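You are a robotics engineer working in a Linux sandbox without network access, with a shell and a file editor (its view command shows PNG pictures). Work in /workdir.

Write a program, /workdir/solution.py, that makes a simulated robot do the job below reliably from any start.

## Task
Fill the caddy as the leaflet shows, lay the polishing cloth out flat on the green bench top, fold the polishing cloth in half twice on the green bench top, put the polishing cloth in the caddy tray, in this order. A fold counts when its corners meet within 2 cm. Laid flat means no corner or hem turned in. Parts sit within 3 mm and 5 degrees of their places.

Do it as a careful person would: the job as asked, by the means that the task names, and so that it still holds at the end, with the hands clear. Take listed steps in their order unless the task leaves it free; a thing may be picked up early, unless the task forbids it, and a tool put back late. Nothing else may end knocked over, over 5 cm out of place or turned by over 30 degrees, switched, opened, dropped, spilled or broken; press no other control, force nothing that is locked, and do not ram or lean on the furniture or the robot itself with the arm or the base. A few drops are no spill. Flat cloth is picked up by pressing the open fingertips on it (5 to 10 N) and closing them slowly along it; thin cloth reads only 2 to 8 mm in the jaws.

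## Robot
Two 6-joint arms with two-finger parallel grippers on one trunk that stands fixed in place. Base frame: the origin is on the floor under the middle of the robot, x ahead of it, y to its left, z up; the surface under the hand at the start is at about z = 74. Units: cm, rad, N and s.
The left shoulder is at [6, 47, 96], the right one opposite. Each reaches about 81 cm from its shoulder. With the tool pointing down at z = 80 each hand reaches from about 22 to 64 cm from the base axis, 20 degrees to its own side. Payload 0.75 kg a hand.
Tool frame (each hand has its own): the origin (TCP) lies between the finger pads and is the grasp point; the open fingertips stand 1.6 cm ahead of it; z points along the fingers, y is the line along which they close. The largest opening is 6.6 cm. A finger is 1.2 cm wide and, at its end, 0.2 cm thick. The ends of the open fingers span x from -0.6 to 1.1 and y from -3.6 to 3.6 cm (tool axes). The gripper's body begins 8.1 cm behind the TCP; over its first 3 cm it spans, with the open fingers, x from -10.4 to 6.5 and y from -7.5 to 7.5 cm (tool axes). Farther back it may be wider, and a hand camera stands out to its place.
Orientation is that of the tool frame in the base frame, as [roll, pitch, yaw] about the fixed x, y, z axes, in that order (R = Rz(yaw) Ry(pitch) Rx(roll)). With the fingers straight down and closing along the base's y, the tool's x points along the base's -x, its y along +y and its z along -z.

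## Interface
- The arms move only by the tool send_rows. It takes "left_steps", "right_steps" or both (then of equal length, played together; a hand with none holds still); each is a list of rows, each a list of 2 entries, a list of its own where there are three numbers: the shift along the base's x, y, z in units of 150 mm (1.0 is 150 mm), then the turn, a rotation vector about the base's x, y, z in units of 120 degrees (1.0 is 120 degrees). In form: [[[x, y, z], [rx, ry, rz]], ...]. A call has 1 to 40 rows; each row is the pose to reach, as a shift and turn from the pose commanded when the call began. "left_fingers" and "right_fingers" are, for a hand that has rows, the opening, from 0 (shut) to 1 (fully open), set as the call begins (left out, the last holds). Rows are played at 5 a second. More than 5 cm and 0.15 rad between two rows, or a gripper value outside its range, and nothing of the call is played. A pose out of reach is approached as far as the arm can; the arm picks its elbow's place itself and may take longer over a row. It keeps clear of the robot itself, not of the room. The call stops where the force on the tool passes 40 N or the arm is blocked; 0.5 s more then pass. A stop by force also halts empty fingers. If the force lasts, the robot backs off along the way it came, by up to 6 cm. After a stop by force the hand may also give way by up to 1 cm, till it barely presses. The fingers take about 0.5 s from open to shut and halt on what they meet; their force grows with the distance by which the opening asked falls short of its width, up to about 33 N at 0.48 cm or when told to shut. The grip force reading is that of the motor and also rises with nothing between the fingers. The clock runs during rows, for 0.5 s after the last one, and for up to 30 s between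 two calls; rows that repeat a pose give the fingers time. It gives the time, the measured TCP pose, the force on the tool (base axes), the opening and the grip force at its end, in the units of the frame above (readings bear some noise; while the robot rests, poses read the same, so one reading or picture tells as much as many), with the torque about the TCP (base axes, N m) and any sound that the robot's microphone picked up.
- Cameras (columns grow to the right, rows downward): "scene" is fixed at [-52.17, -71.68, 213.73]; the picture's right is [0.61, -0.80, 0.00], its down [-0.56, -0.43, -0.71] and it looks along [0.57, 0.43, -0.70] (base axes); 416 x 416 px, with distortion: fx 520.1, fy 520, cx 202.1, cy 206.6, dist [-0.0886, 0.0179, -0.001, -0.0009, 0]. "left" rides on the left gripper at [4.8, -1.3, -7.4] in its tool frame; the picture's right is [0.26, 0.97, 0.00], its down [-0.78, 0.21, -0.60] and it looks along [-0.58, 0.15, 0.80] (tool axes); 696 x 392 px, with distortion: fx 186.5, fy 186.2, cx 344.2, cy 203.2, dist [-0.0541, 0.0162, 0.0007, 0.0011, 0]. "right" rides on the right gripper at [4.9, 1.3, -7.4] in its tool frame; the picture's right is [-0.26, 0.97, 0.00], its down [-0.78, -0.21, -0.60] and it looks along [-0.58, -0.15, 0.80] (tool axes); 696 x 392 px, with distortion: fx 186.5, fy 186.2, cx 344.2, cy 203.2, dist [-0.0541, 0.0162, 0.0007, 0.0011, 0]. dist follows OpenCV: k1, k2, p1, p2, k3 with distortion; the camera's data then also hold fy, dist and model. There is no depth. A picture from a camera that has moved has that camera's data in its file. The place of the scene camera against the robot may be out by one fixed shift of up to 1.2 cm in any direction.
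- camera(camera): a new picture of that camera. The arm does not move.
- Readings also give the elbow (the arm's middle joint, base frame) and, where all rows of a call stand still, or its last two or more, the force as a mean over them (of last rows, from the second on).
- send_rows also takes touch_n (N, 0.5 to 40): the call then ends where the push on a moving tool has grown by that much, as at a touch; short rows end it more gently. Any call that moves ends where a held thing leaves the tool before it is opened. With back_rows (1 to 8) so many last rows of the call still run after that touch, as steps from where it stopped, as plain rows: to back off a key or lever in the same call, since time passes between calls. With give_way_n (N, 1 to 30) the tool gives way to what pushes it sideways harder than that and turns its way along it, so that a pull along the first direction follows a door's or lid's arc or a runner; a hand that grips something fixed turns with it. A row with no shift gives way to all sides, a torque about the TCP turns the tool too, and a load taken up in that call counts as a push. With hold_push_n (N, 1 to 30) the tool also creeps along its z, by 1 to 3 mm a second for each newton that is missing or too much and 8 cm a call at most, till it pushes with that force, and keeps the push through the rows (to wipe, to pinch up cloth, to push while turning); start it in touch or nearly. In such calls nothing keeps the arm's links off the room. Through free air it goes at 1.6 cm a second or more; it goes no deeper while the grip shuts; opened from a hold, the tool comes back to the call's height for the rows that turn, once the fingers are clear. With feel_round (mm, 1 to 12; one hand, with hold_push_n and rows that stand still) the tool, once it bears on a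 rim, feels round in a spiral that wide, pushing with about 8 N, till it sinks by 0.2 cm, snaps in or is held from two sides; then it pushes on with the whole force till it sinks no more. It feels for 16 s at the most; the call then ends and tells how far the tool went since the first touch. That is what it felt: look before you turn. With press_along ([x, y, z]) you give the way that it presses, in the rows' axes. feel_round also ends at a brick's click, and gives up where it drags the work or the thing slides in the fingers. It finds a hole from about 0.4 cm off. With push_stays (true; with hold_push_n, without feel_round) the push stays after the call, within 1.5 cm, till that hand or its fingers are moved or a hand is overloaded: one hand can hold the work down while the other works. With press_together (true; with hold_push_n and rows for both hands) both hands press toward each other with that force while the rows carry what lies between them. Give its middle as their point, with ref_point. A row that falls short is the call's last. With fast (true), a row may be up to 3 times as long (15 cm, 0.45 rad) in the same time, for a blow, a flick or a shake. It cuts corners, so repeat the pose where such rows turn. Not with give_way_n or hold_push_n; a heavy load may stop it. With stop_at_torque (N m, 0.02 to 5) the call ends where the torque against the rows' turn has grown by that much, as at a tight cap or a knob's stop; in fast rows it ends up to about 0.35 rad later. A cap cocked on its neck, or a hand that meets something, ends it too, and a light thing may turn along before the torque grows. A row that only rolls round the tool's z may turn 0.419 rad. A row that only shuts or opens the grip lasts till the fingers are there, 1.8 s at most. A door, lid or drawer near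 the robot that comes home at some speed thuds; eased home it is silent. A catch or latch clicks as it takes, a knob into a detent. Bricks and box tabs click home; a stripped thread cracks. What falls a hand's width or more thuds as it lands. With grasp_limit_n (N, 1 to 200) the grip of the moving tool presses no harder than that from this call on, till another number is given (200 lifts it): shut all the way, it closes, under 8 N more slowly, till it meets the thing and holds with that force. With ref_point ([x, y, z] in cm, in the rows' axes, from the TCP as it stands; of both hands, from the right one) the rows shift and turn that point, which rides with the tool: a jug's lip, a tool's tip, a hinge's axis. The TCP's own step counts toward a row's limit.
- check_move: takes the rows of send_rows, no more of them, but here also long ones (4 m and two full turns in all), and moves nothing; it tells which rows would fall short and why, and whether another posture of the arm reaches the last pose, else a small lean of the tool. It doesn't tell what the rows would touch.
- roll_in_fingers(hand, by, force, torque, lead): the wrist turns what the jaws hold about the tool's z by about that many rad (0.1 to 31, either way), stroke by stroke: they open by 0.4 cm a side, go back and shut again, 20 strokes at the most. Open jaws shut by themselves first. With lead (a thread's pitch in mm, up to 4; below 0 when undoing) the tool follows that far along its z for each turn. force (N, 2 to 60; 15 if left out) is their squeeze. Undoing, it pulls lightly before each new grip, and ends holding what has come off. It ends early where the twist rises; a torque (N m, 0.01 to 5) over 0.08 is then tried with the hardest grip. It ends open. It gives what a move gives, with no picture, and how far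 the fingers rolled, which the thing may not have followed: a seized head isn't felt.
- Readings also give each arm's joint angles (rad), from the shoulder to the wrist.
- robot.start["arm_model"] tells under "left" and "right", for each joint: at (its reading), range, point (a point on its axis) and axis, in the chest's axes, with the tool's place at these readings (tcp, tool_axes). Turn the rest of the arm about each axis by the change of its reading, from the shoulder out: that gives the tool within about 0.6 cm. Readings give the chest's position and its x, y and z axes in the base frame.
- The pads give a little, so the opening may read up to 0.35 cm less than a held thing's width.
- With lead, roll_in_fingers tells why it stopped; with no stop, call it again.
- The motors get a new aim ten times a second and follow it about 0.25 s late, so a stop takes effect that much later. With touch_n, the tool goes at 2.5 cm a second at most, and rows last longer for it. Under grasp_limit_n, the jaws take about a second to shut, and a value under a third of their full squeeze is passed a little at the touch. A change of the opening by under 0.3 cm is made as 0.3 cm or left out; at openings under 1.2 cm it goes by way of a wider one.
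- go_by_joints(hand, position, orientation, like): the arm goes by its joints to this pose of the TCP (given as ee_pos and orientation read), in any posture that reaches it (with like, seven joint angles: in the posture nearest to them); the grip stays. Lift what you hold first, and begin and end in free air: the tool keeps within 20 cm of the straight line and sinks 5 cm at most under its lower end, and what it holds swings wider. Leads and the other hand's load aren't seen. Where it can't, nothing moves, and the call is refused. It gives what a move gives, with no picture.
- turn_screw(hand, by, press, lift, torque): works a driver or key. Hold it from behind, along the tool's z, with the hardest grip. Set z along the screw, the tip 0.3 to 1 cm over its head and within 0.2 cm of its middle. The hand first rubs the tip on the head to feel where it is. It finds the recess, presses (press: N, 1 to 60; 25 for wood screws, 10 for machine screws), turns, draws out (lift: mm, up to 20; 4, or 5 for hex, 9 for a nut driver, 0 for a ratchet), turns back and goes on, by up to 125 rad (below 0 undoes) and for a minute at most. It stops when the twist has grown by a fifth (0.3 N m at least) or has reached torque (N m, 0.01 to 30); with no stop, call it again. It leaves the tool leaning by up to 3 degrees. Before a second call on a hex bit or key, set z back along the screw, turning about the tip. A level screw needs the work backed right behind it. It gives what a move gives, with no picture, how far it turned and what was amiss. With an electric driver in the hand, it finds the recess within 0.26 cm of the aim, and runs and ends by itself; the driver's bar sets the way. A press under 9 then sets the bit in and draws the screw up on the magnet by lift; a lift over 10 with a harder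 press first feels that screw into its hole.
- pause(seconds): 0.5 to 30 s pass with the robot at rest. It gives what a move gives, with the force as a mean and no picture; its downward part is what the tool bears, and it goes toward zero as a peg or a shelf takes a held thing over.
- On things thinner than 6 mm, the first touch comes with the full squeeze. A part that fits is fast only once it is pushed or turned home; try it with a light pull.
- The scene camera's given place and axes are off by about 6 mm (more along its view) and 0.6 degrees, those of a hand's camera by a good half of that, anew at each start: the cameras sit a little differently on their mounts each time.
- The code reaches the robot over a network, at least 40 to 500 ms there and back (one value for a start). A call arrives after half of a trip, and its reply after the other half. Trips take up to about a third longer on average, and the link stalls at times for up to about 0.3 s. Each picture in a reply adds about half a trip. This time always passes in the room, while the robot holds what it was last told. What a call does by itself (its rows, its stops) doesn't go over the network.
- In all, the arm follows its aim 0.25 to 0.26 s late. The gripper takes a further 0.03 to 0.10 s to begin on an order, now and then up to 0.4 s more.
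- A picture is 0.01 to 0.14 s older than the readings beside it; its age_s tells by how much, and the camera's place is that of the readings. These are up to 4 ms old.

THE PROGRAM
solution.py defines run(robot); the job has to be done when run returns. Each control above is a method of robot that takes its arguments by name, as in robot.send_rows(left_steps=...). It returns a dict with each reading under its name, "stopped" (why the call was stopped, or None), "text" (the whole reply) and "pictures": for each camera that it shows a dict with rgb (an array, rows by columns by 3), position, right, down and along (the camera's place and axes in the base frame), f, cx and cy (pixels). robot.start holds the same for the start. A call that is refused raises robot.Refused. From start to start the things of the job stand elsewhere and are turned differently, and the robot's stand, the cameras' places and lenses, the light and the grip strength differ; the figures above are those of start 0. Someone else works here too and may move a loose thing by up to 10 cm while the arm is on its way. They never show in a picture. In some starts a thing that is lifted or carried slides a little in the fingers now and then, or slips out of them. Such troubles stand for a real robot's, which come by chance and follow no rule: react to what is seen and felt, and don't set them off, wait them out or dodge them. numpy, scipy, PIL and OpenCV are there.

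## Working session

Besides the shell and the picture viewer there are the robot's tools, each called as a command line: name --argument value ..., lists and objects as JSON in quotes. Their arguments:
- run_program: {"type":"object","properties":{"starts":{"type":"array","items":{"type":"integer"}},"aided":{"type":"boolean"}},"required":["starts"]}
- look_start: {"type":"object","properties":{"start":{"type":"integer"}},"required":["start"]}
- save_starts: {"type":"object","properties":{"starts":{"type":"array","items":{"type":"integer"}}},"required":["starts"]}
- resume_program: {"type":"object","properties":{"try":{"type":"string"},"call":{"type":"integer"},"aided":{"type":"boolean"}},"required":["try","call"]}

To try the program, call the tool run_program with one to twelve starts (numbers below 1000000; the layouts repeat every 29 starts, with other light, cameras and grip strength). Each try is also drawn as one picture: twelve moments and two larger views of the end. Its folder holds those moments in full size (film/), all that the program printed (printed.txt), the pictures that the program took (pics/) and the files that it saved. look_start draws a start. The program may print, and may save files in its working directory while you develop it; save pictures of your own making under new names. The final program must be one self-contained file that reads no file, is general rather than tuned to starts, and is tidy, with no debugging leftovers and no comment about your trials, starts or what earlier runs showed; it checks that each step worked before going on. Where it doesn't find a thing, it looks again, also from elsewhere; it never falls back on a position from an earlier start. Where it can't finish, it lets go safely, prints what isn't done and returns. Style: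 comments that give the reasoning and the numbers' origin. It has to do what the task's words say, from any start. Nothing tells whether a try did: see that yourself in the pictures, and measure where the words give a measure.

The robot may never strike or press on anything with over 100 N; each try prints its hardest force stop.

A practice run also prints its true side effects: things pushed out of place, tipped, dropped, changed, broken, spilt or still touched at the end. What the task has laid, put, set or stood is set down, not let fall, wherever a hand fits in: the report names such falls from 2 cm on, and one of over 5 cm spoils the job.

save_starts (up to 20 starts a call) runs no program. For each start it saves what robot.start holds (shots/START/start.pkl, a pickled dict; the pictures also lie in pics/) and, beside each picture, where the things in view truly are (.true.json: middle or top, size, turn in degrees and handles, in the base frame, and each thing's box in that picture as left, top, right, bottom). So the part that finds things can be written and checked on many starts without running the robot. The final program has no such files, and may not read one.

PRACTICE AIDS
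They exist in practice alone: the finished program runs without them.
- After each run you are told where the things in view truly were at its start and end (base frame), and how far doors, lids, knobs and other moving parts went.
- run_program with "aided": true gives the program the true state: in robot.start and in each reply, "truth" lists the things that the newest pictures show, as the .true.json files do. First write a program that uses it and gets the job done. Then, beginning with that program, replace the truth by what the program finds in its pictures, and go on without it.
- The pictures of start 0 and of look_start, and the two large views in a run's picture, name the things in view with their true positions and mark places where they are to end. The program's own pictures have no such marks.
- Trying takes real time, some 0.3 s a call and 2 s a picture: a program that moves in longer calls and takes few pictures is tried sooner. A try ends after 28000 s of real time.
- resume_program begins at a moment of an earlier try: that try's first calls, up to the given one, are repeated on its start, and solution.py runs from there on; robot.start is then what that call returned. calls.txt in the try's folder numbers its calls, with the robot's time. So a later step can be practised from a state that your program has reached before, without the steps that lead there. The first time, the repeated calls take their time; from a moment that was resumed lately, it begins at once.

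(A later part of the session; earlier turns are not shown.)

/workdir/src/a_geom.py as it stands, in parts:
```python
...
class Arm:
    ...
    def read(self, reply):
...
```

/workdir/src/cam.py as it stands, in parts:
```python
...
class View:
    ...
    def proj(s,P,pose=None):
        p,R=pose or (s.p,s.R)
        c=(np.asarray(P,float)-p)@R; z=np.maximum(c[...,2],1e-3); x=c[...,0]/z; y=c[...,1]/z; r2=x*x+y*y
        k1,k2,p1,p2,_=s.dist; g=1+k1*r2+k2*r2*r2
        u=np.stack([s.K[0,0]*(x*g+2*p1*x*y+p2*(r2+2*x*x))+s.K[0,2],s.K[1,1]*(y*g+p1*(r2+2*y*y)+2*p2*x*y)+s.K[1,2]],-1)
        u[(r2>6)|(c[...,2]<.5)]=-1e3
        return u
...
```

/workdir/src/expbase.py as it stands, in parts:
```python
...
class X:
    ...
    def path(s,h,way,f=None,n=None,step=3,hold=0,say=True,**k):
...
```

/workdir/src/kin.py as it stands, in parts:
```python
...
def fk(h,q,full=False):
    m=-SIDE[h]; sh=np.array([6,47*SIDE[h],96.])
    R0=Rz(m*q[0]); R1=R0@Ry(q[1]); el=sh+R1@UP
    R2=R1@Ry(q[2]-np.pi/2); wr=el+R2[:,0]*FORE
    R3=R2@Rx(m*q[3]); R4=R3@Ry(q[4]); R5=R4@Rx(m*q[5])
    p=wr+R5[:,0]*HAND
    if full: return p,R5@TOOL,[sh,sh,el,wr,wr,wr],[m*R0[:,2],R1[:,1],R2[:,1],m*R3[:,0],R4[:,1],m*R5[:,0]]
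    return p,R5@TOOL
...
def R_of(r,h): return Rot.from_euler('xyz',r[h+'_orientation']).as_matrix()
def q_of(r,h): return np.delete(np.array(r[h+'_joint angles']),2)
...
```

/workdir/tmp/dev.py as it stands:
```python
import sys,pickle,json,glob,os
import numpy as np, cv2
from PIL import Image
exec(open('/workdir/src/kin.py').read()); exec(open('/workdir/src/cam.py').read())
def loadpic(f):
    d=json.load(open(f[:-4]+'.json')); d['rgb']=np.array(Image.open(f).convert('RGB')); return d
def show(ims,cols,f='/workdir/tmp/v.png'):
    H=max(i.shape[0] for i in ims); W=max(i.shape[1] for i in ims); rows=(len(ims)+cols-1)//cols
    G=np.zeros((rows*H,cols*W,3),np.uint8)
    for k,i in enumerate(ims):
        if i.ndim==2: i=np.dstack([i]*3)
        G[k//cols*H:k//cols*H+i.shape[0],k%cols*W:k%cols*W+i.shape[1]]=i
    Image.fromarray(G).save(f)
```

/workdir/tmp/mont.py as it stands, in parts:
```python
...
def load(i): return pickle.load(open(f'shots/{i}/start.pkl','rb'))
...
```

View /workdir/tmp/v.png

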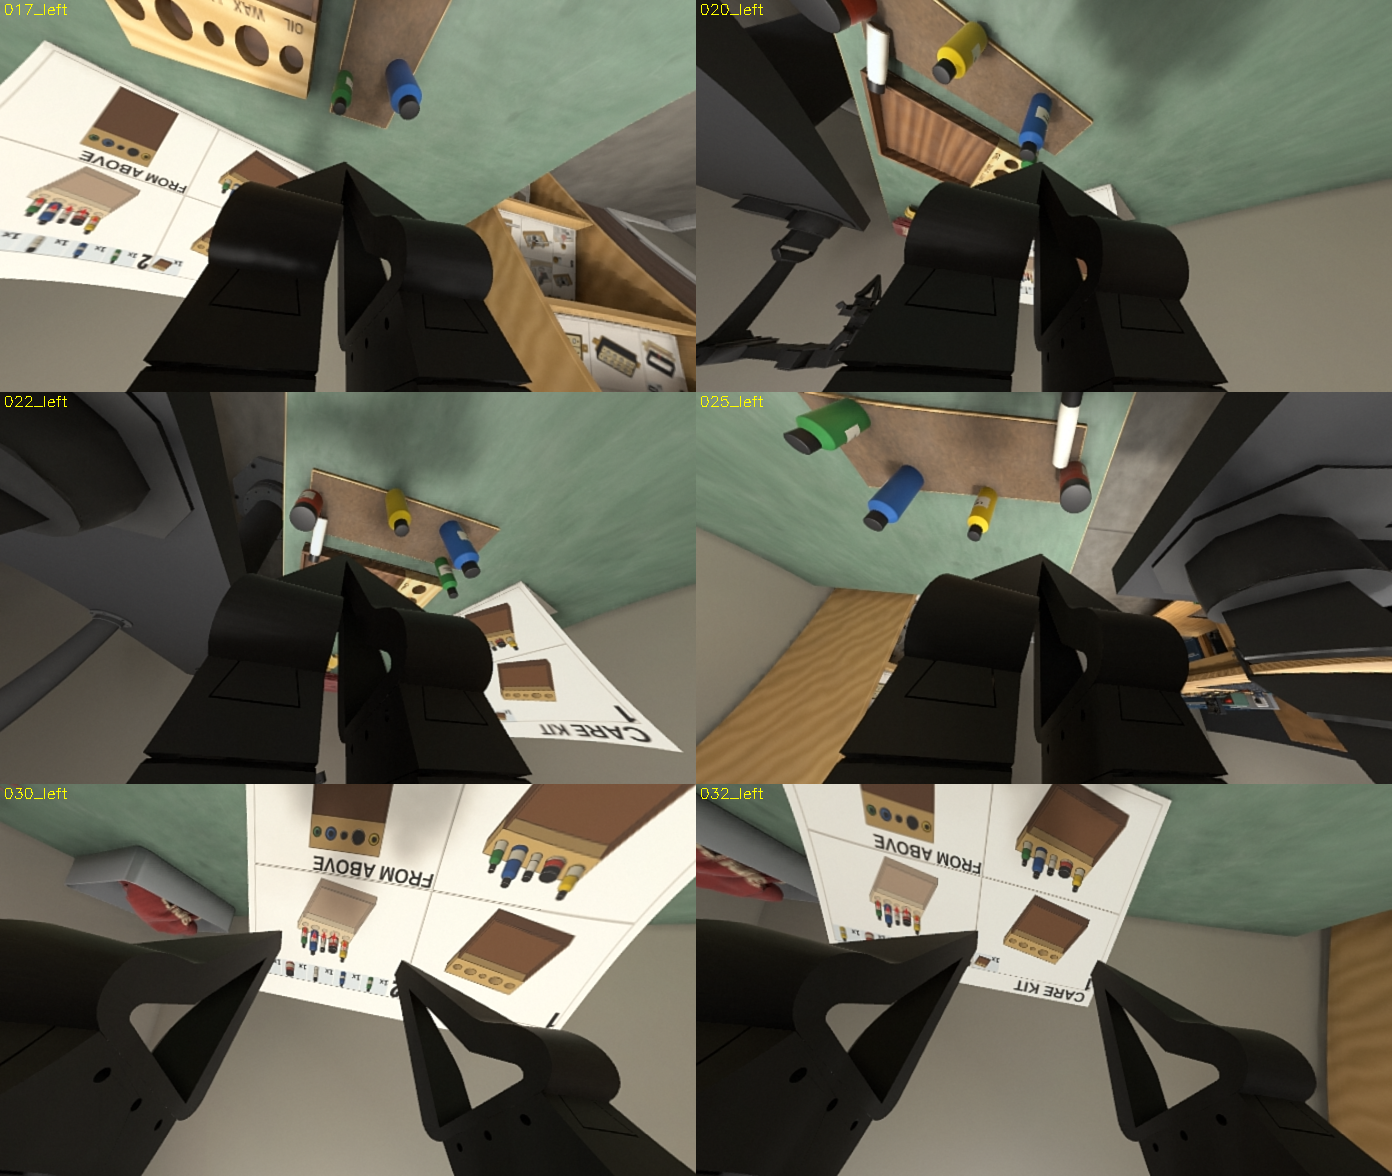

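```bash
cd /workdir && P=runs/008_start62/pics; python3 - <<'E'
import cv2,numpy as np,glob
P='/workdir/runs/008_start62/pics/'
a=cv2.imread(P+'030_left.png')[0:220,260:660][::-1,::-1]; a=cv2.resize(a,None,fx=3.4,fy=3.4,interpolation=cv2.INTER_CUBIC)
cv2.imwrite('/workdir/tmp/v.png',a)
F=sorted(glob.glob(P+'*right.png'))[-5:]; G=sorted(glob.glob(P+'*left.png'))[-5:]
g=lambda f:(255*(cv2.imread(f)/255.)**.45).astype(np.uint8)
cv2.imwrite('/workdir/tmp/w.png',np.vstack([np.hstack([g(F[i]),g(G[i])]) for i in (0,2,4)])); print(F,G)
E
```

```text
['/workdir/runs/008_start62/pics/061_right.png', '/workdir/runs/008_start62/pics/063_right.png', '/workdir/runs/008_start62/pics/065_right.png', '/workdir/runs/008_start62/pics/067_right.png', '/workdir/runs/008_start62/pics/070_right.png'] ['/workdir/runs/008_start62/pics/035_left.png', '/workdir/runs/008_start62/pics/037_left.png', '/workdir/runs/008_start62/pics/039_left.png', '/workdir/runs/008_start62/pics/041_left.png', '/workdir/runs/008_start62/pics/044_left.png']
```

View /workdir/tmp/v.png

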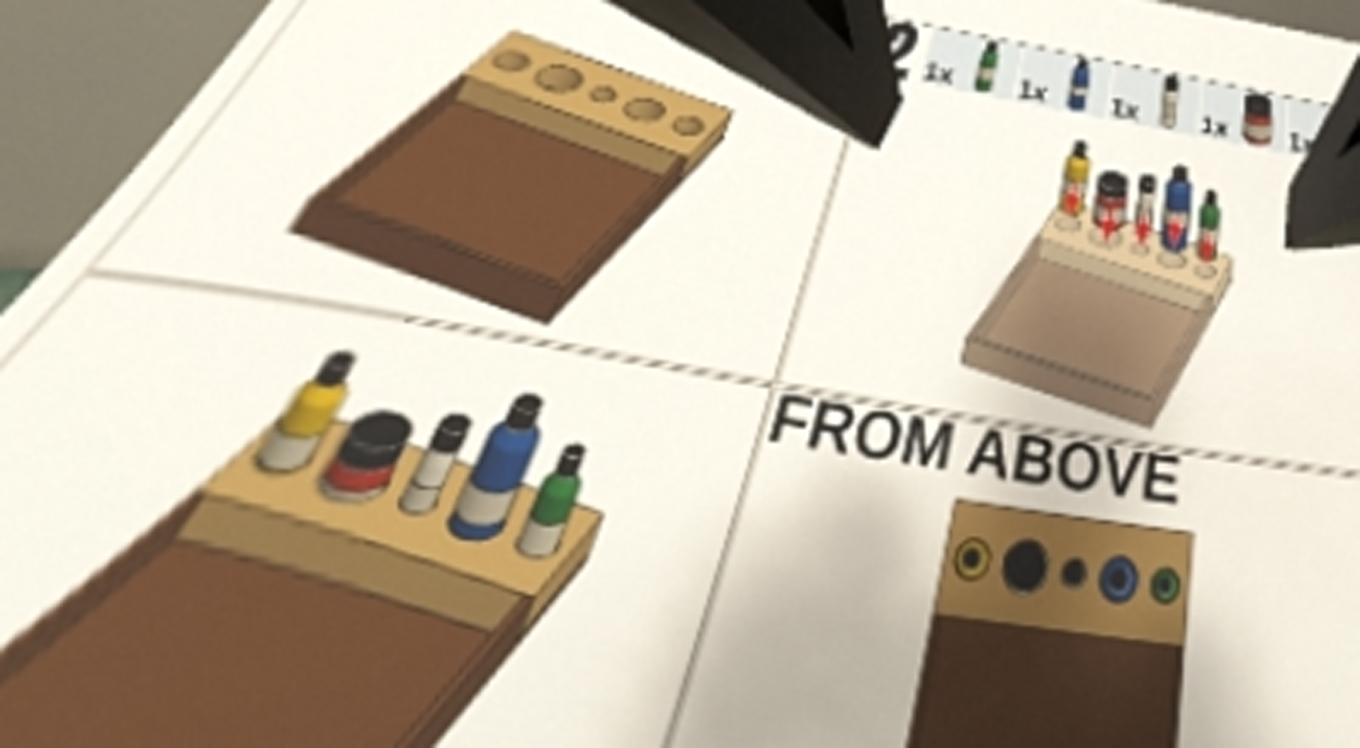

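View /workdir/tmp/w.png

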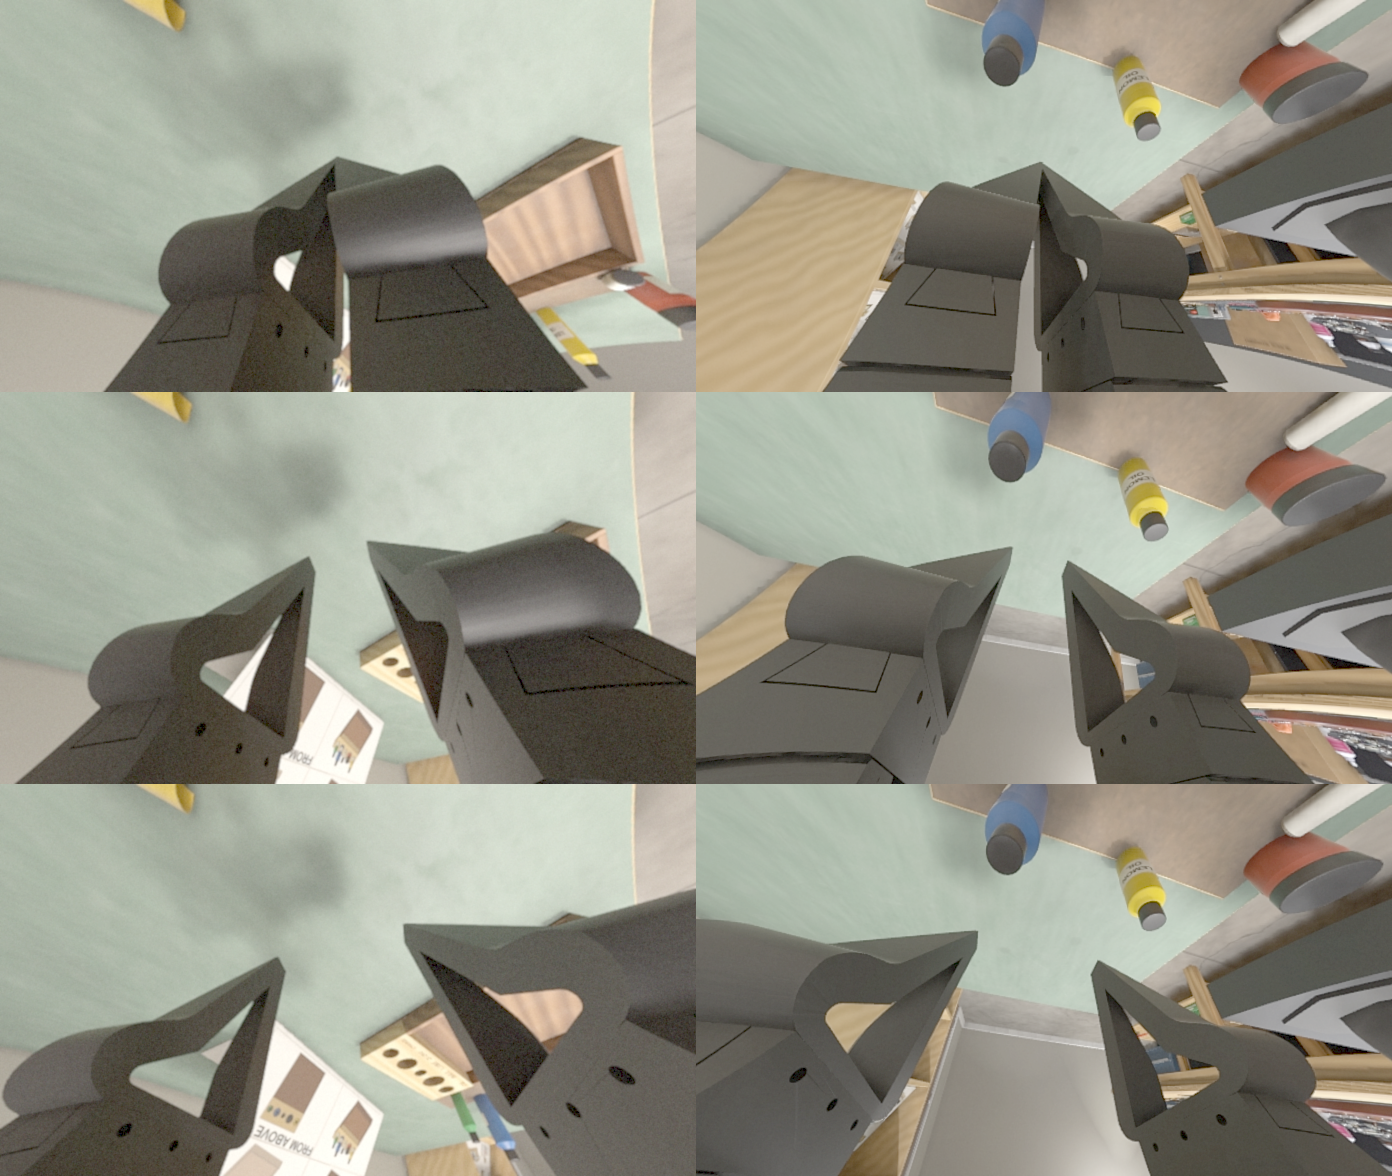

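```bash
cd /workdir && cat > tmp/f1.py <<'E'
import sys; sys.path.insert(0,'tmp')
from dev import *
from scipy.optimize import least_squares
np.set_printoptions(suppress=True,precision=2,linewidth=200)
P='runs/008_start62/'
L=pickle.load(open(P+'log.pkl','rb')); cams=[i for i,d in enumerate(L) if d['call']=='camera' and d['args']['camera']=='left']
F=sorted(glob.glob(P+'pics/*left.png'))[1:]
V=[]
for k in (-5,-3,-1):
    v=View(loadpic(F[k])); r=L[cams[k]-1]; p=np.array(r['left_ee_pos']); R=R_of(r,'left'); v.p=R.T@(v.p-p); v.R=R.T@v.R; v.w=r['left_gripper_width']; V.append(v)
print(V[0].p,[v.w for v in V])
def tri(uv,s):
    o=least_squares(lambda X:np.ravel([v.proj(X[None]+[0,s*v.w/2,0])[0]-u for v,u in zip(V,uv) if u]),[0,0,0.]); return o.x,o.fun.std().round(1)
for n,uv,s in [('tip+',[(345,162),(371,170),(402,177)],1),('tip-',[(345,162),(315,155),(281,147)],-1),('screw+',[(386,324),(457,329),(525,335)],1),
 ('innerbase+',[(340,343),(385,351),(433,357)],1),('hump out+',[(492,262),(553,275),(620,290)],1),('hump in+',[(404,245),(474,262),(548,280)],1),
 ('plate out+',[(484,300),(548,312),(610,322)],1),('rect+ a',[(424,292),(498,304),None],1),('rect+ b',[(490,330),(558,345),None],1),('base out+',[(530,382),None,None],1),
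 ('hump top-',[(245,183),(160,165),None],-1),('hump out-',[(209,255),(90,240),None],-1),('rect- a',[(240,268),(114,253),None],-1),('rect- b',[(299,314),(181,299),None],-1),('hump in-',[(340,230),(235,225),(100,220)],-1)]:
    if sum(u is not None for u in uv)>1: print(n,*tri(uv,s))
E
python3 tmp/f1.py; grep -n "def R_of" -A3 src/kin.py
```

```text
[ 4.9  -1.35 -7.45] [0.0, 3.01, 6.59]
tip+ [ 0.86 -0.24  1.82] 0.8
tip- [ 1.04 -0.3   1.49] 0.8
screw+ [ 1.39  0.41 -6.05] 1.3
innerbase+ [-1.92  0.33 -5.58] 1.8
hump out+ [ 2.78  2.07 -5.42] 1.2
hump in+ [ 2.73  0.26 -5.38] 2.7
plate out+ [ 2.09  2.25 -5.79] 1.2
rect+ a [ 2.26  0.77 -5.88] 1.0
rect+ b [ 1.88  2.19 -6.27] 2.7
hump top- [ 2.78 -2.65 -4.56] 0.1
hump out- [ 2.34 -2.64 -5.86] 1.4
rect- a [ 2.5  -2.11 -6.08] 1.8
rect- b [ 2.19 -1.24 -6.39] 0.3
hump in- [ 2.71 -0.89 -5.53] 8.5
31:def R_of(r,h): return Rot.from_euler('xyz',r[h+'_orientation']).as_matrix()
32-def q_of(r,h): return np.delete(np.array(r[h+'_joint angles']),2)
33-def tool(yaw=0,tilt=0,roll=0): return Rz(np.radians(yaw))@Ry(-np.radians(tilt))@DOWN@Rz(np.radians(roll))
```

```bash
cd /workdir
cat > tmp/f2.py <<'E'
import sys; sys.path.insert(0,'tmp')
from dev import *
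np.set_printoptions(suppress=True,precision=3,linewidth=200)
P='runs/008_start61/'
L=pickle.load(open(P+'log.pkl','rb'))
print({k:v for k,v in L[2].items() if k not in('truth',)}); print(L[1].keys()); print(L[1]['text'][:900]); print(open(P+'pics/000_left.json').read())
for i,d in enumerate(L):
    if d['call']=='camera' and d['args']['camera']!='scene':
        h=d['args']['camera']; r=L[i-1]; c=d['pic']; R=R_of(r,h); print(h,R.T@(np.array(c['position'])-r[h+'_ee_pos']),R.T@np.array(c['along']),c.get('age_s'))
print([t for t in L[5]['truth'] if 'oil' in t['name']])
E
python3 tmp/f2.py
```

```text
{'stopped': None, 'text': 'taken', 'taken': '', 'call': 'camera', 'args': {'camera': 'left'}, 'n': 3, 'pic': {'position': array([ 38.68,  23.97, 107.83]), 'right': array([ 0.329,  0.943, -0.055]), 'down': array([ 0.674, -0.194,  0.713]), 'along': array([ 0.661, -0.271, -0.699]), 'f': 186.5, 'cx': 344.2, 'cy': 203.2, 'fy': 186.2, 'dist': array([-0.054,  0.016,  0.001,  0.001,  0.   ]), 'model': 'radial', 'age_s': 0.038}}
dict_keys(['stopped', 'text', 'time_s', 'left_ee_pos', 'left_orientation', 'left_force', 'left_wrist_torque', 'left_gripper_width', 'left_grip_force', 'left_joint angles', 'left_elbow', 'right_ee_pos', 'right_orientation', 'right_force', 'right_wrist_torque', 'right_gripper_width', 'right_grip_force', 'right_joint angles', 'right_elbow', "left joints allow a turn about the tool's z of", 'chest position', 'chest axes', 'truth', 'call', 'args', 'n'])
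time_s: 4.7
left_ee_pos: [44.24, 21.56, 101.24]
left_orientation: [-3.127, 0.162, 2.555]
left_force: [7.1, -6.4, 1.6]
left_wrist_torque: [0.18, 0.16, 0.01]
left_gripper_width: 0.0
left_grip_force: 19.0
left_joint angles: [0.581, 0.237, 0.0, 1.426, 0.016, 1.316, -0.01]
left_elbow: [16.7, 39.91, 123.79]
right_ee_pos: [37.8, -26.16, 102.22]
right_orientation: [3.131, -0.005, -2.841]
right_force: [6.2, 3.8, 1.3]
right_wrist_torque: [-0.05, 0.16, -0.01]
right_gripper_width: 0.0
right_grip_force: 18.8
right_joint angles: [0.574, 0.077, 0.0, 1.602, 0.012, 1.466, 0.272]
right_elbow: [12.91, -42.5, 125.39]
left joints allow a turn about the tool's z of: [2.967, -2.967]
chest position: [0.02, -0.01, 96.0]
chest axes: [[1.0, 0.0, 0.0], [0.0, 1.0, 0.0], [0.0, 0.0, 1.0]]
{"position": [39.42, 23.98, 106.43], "right": [-0.2538, 0.9671, 0.013], "down": [0.7853, 0.1982, 0.5865], "along": [0.5647, 0.159, -0.8099], "f": 186.5, "cx": 344.2, "cy": 203.2, "fy": 186.2, "dist": [-0.0541, 0.0162, 0.0007, 0.0011, 0], "model": "radial", "age_s": 0.033}
left [ 4.824 -1.179 -7.449] [-0.579  0.152  0.801] 0.038
left [ 4.98  -1.257 -7.404] [-0.578  0.152  0.802] 0.052
left [ 4.725 -1.284 -7.433] [-0.576  0.152  0.803] 0.048
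left [ 4.907 -1.226 -7.502] [-0.577  0.151  0.802] 0.044
left [ 4.785 -1.218 -7.381] [-0.577  0.153  0.803] 0.04
left [ 4.778 -1.219 -7.437] [-0.577  0.151  0.803] 0.026
left [ 4.919 -1.171 -7.484] [-0.576  0.15   0.803] 0.051
left [ 4.939 -1.24  -7.435] [-0.577  0.149  0.803] 0.024
left [ 4.757 -1.319 -7.399] [-0.577  0.152  0.802] 0.044
left [ 4.712 -1.339 -7.406] [-0.577  0.15   0.803] 0.031
right [ 4.902  1.19  -7.468] [-0.577 -0.154  0.802] 0.037
right [ 4.761  1.229 -7.434] [-0.577 -0.154  0.802] 0.053
right [ 4.926  1.277 -7.515] [-0.577 -0.154  0.802] 0.028
right [ 4.728  1.27  -7.45 ] [-0.577 -0.154  0.802] 0.053
right [ 4.881  1.172 -7.414] [-0.576 -0.152  0.803] 0.024
[{'name': 'lemon oil bottle', 'centre': [52.8, 34.0, 79.9], 'size': [2.8, 2.8, 9.5], 'yaw': 15.0, 'tilt': 0, 'foot_top_z': [75.2, 84.7]}]
```

```bash
cd /workdir && cat > tmp/f2.py <<'E'
import sys; sys.path.insert(0,'tmp')
from dev import *
np.set_printoptions(suppress=True,precision=3,linewidth=200)
for st in (61,62,72):
  L=pickle.load(open(f'runs/008_start{st}/log.pkl','rb'))
  for h in ('left','right'):
    A=[];b=[];rr=[];E=[]
    for i,d in enumerate(L):
        if d['call']=='camera' and d['args']['camera']==h:
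            r=L[i-1]; c=d['pic']; R=R_of(r,h); A.append(np.c_[R,np.eye(3)]); b.append(np.array(c['position'])-r[h+'_ee_pos']); rr.append(Rot.from_matrix(R.T@np.array([c['right'],c['down'],c['along']]).T))
            E.append(fk(h,q_of(r,h))[0]-r[h+'_ee_pos'])
    A=np.vstack(A); b=np.concatenate(b); x=np.linalg.lstsq(A,b,rcond=None)[0]; y=np.linalg.lstsq(A[:,:3],b,rcond=None)[0]
    m=Rot.concatenate(rr).mean()
    print(st,h,x,(A@x-b).std().round(3),y,(A[:,:3]@y-b).std().round(3),np.degrees([(m.inv()*r).magnitude() for r in rr]).max().round(3),m.as_rotvec(),np.array(E).mean(0),np.array(E).std(0))
for s in range(6):
    d=pickle.load(open(f'shots/{s}/start.pkl','rb'))
    for h in('left','right'):
        c=d['pictures'][h]; R=R_of(d,h); print(R.T@(np.array(c['position'])-d[h+'_ee_pos']),Rot.from_matrix(R.T@np.array([c['right'],c['down'],c['along']]).T).as_rotvec(),c['f'],c['cx'],end=' | ')
    print()
E
python3 tmp/f2.py
```

```text
61 left [ 4.844 -1.296 -7.45   0.074  0.093 -0.013] 0.021 [ 4.833 -1.245 -7.433] 0.047 0.171 [-0.543 -0.42   1.265] [ 0.006 -0.01  -0.009] [0.013 0.026 0.042]
61 right [ 4.864  1.288 -7.378  0.031 -0.125  0.049] 0.014 [ 4.84   1.227 -7.456] 0.053 0.121 [-0.448 -0.583  1.76 ] [0.022 0.013 0.014] [0.022 0.036 0.026]
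62 left [ 4.863 -1.298 -7.382  0.074 -0.077  0.067] 0.024 [ 4.828 -1.338 -7.431] 0.064 0.288 [-0.545 -0.419  1.264] [-0.001 -0.007 -0.023] [0.023 0.035 0.034]
62 right [ 4.884  1.294 -7.388 -0.114 -0.018  0.024] 0.03 [ 4.936  1.348 -7.431] 0.05 0.171 [-0.449 -0.582  1.759] [ 0.011 -0.    -0.006] [0.026 0.021 0.049]
72 left [ 4.864 -1.299 -7.354 -0.095  0.024  0.078] 0.015 [ 4.882 -1.303 -7.444] 0.048 0.289 [-0.544 -0.42   1.266] [ 0.004 -0.002 -0.016] [0.03  0.017 0.02 ]
72 right [ 4.864  1.287 -7.399  0.07   0.072  0.024] 0.017 [ 4.828  1.307 -7.369] 0.03 0.206 [-0.449 -0.584  1.76 ] [ 0.002  0.008 -0.005] [0.023 0.03  0.027]
[ 4.78  -1.414 -7.43 ] [-0.544 -0.418  1.264] 186.5 344.2 | [ 4.97   1.291 -7.446] [-0.448 -0.581  1.758] 186.5 344.2 | 
[ 4.912 -1.291 -7.442] [-0.544 -0.419  1.265] 186.5 344.2 | [ 4.786  1.336 -7.447] [-0.449 -0.583  1.76 ] 186.5 344.2 | 
[ 4.927 -1.324 -7.433] [-0.545 -0.42   1.264] 186.5 344.2 | [ 4.853  1.396 -7.427] [-0.449 -0.584  1.76 ] 186.5 344.2 | 
[ 4.945 -1.232 -7.481] [-0.544 -0.42   1.263] 186.5 344.2 | [ 4.737  1.375 -7.424] [-0.449 -0.585  1.758] 186.5 344.2 | 
[ 4.922 -1.254 -7.422] [-0.542 -0.419  1.263] 186.5 344.2 | [ 4.781  1.327 -7.376] [-0.448 -0.585  1.757] 186.5 344.2 | 
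[ 4.777 -1.289 -7.437] [-0.542 -0.417  1.263] 186.5 344.2 | [ 4.892  1.223 -7.432] [-0.447 -0.581  1.759] 186.5 344.2 | 
```

```bash
cd /workdir && cat > tmp/f3.py <<'E'
import sys; sys.path.insert(0,'tmp')
from dev import *
ims=[]
for st in (58,61,62,65,66,67,68,72,74,76,79,81):
    F=sorted(glob.glob(f'runs/008_start{st}/pics/*left.png')); G=sorted(glob.glob(f'runs/008_start{st}/pics/*right.png'))
    a=np.array(Image.open(F[9]).convert('RGB')); b=np.array(Image.open(G[1]).convert('RGB'))
    ims.append(np.hstack([a[:200,170:530],b[20:220,260:400]]))
show(ims,3)
E
python3 tmp/f3.py
```

```text
(no output)
```

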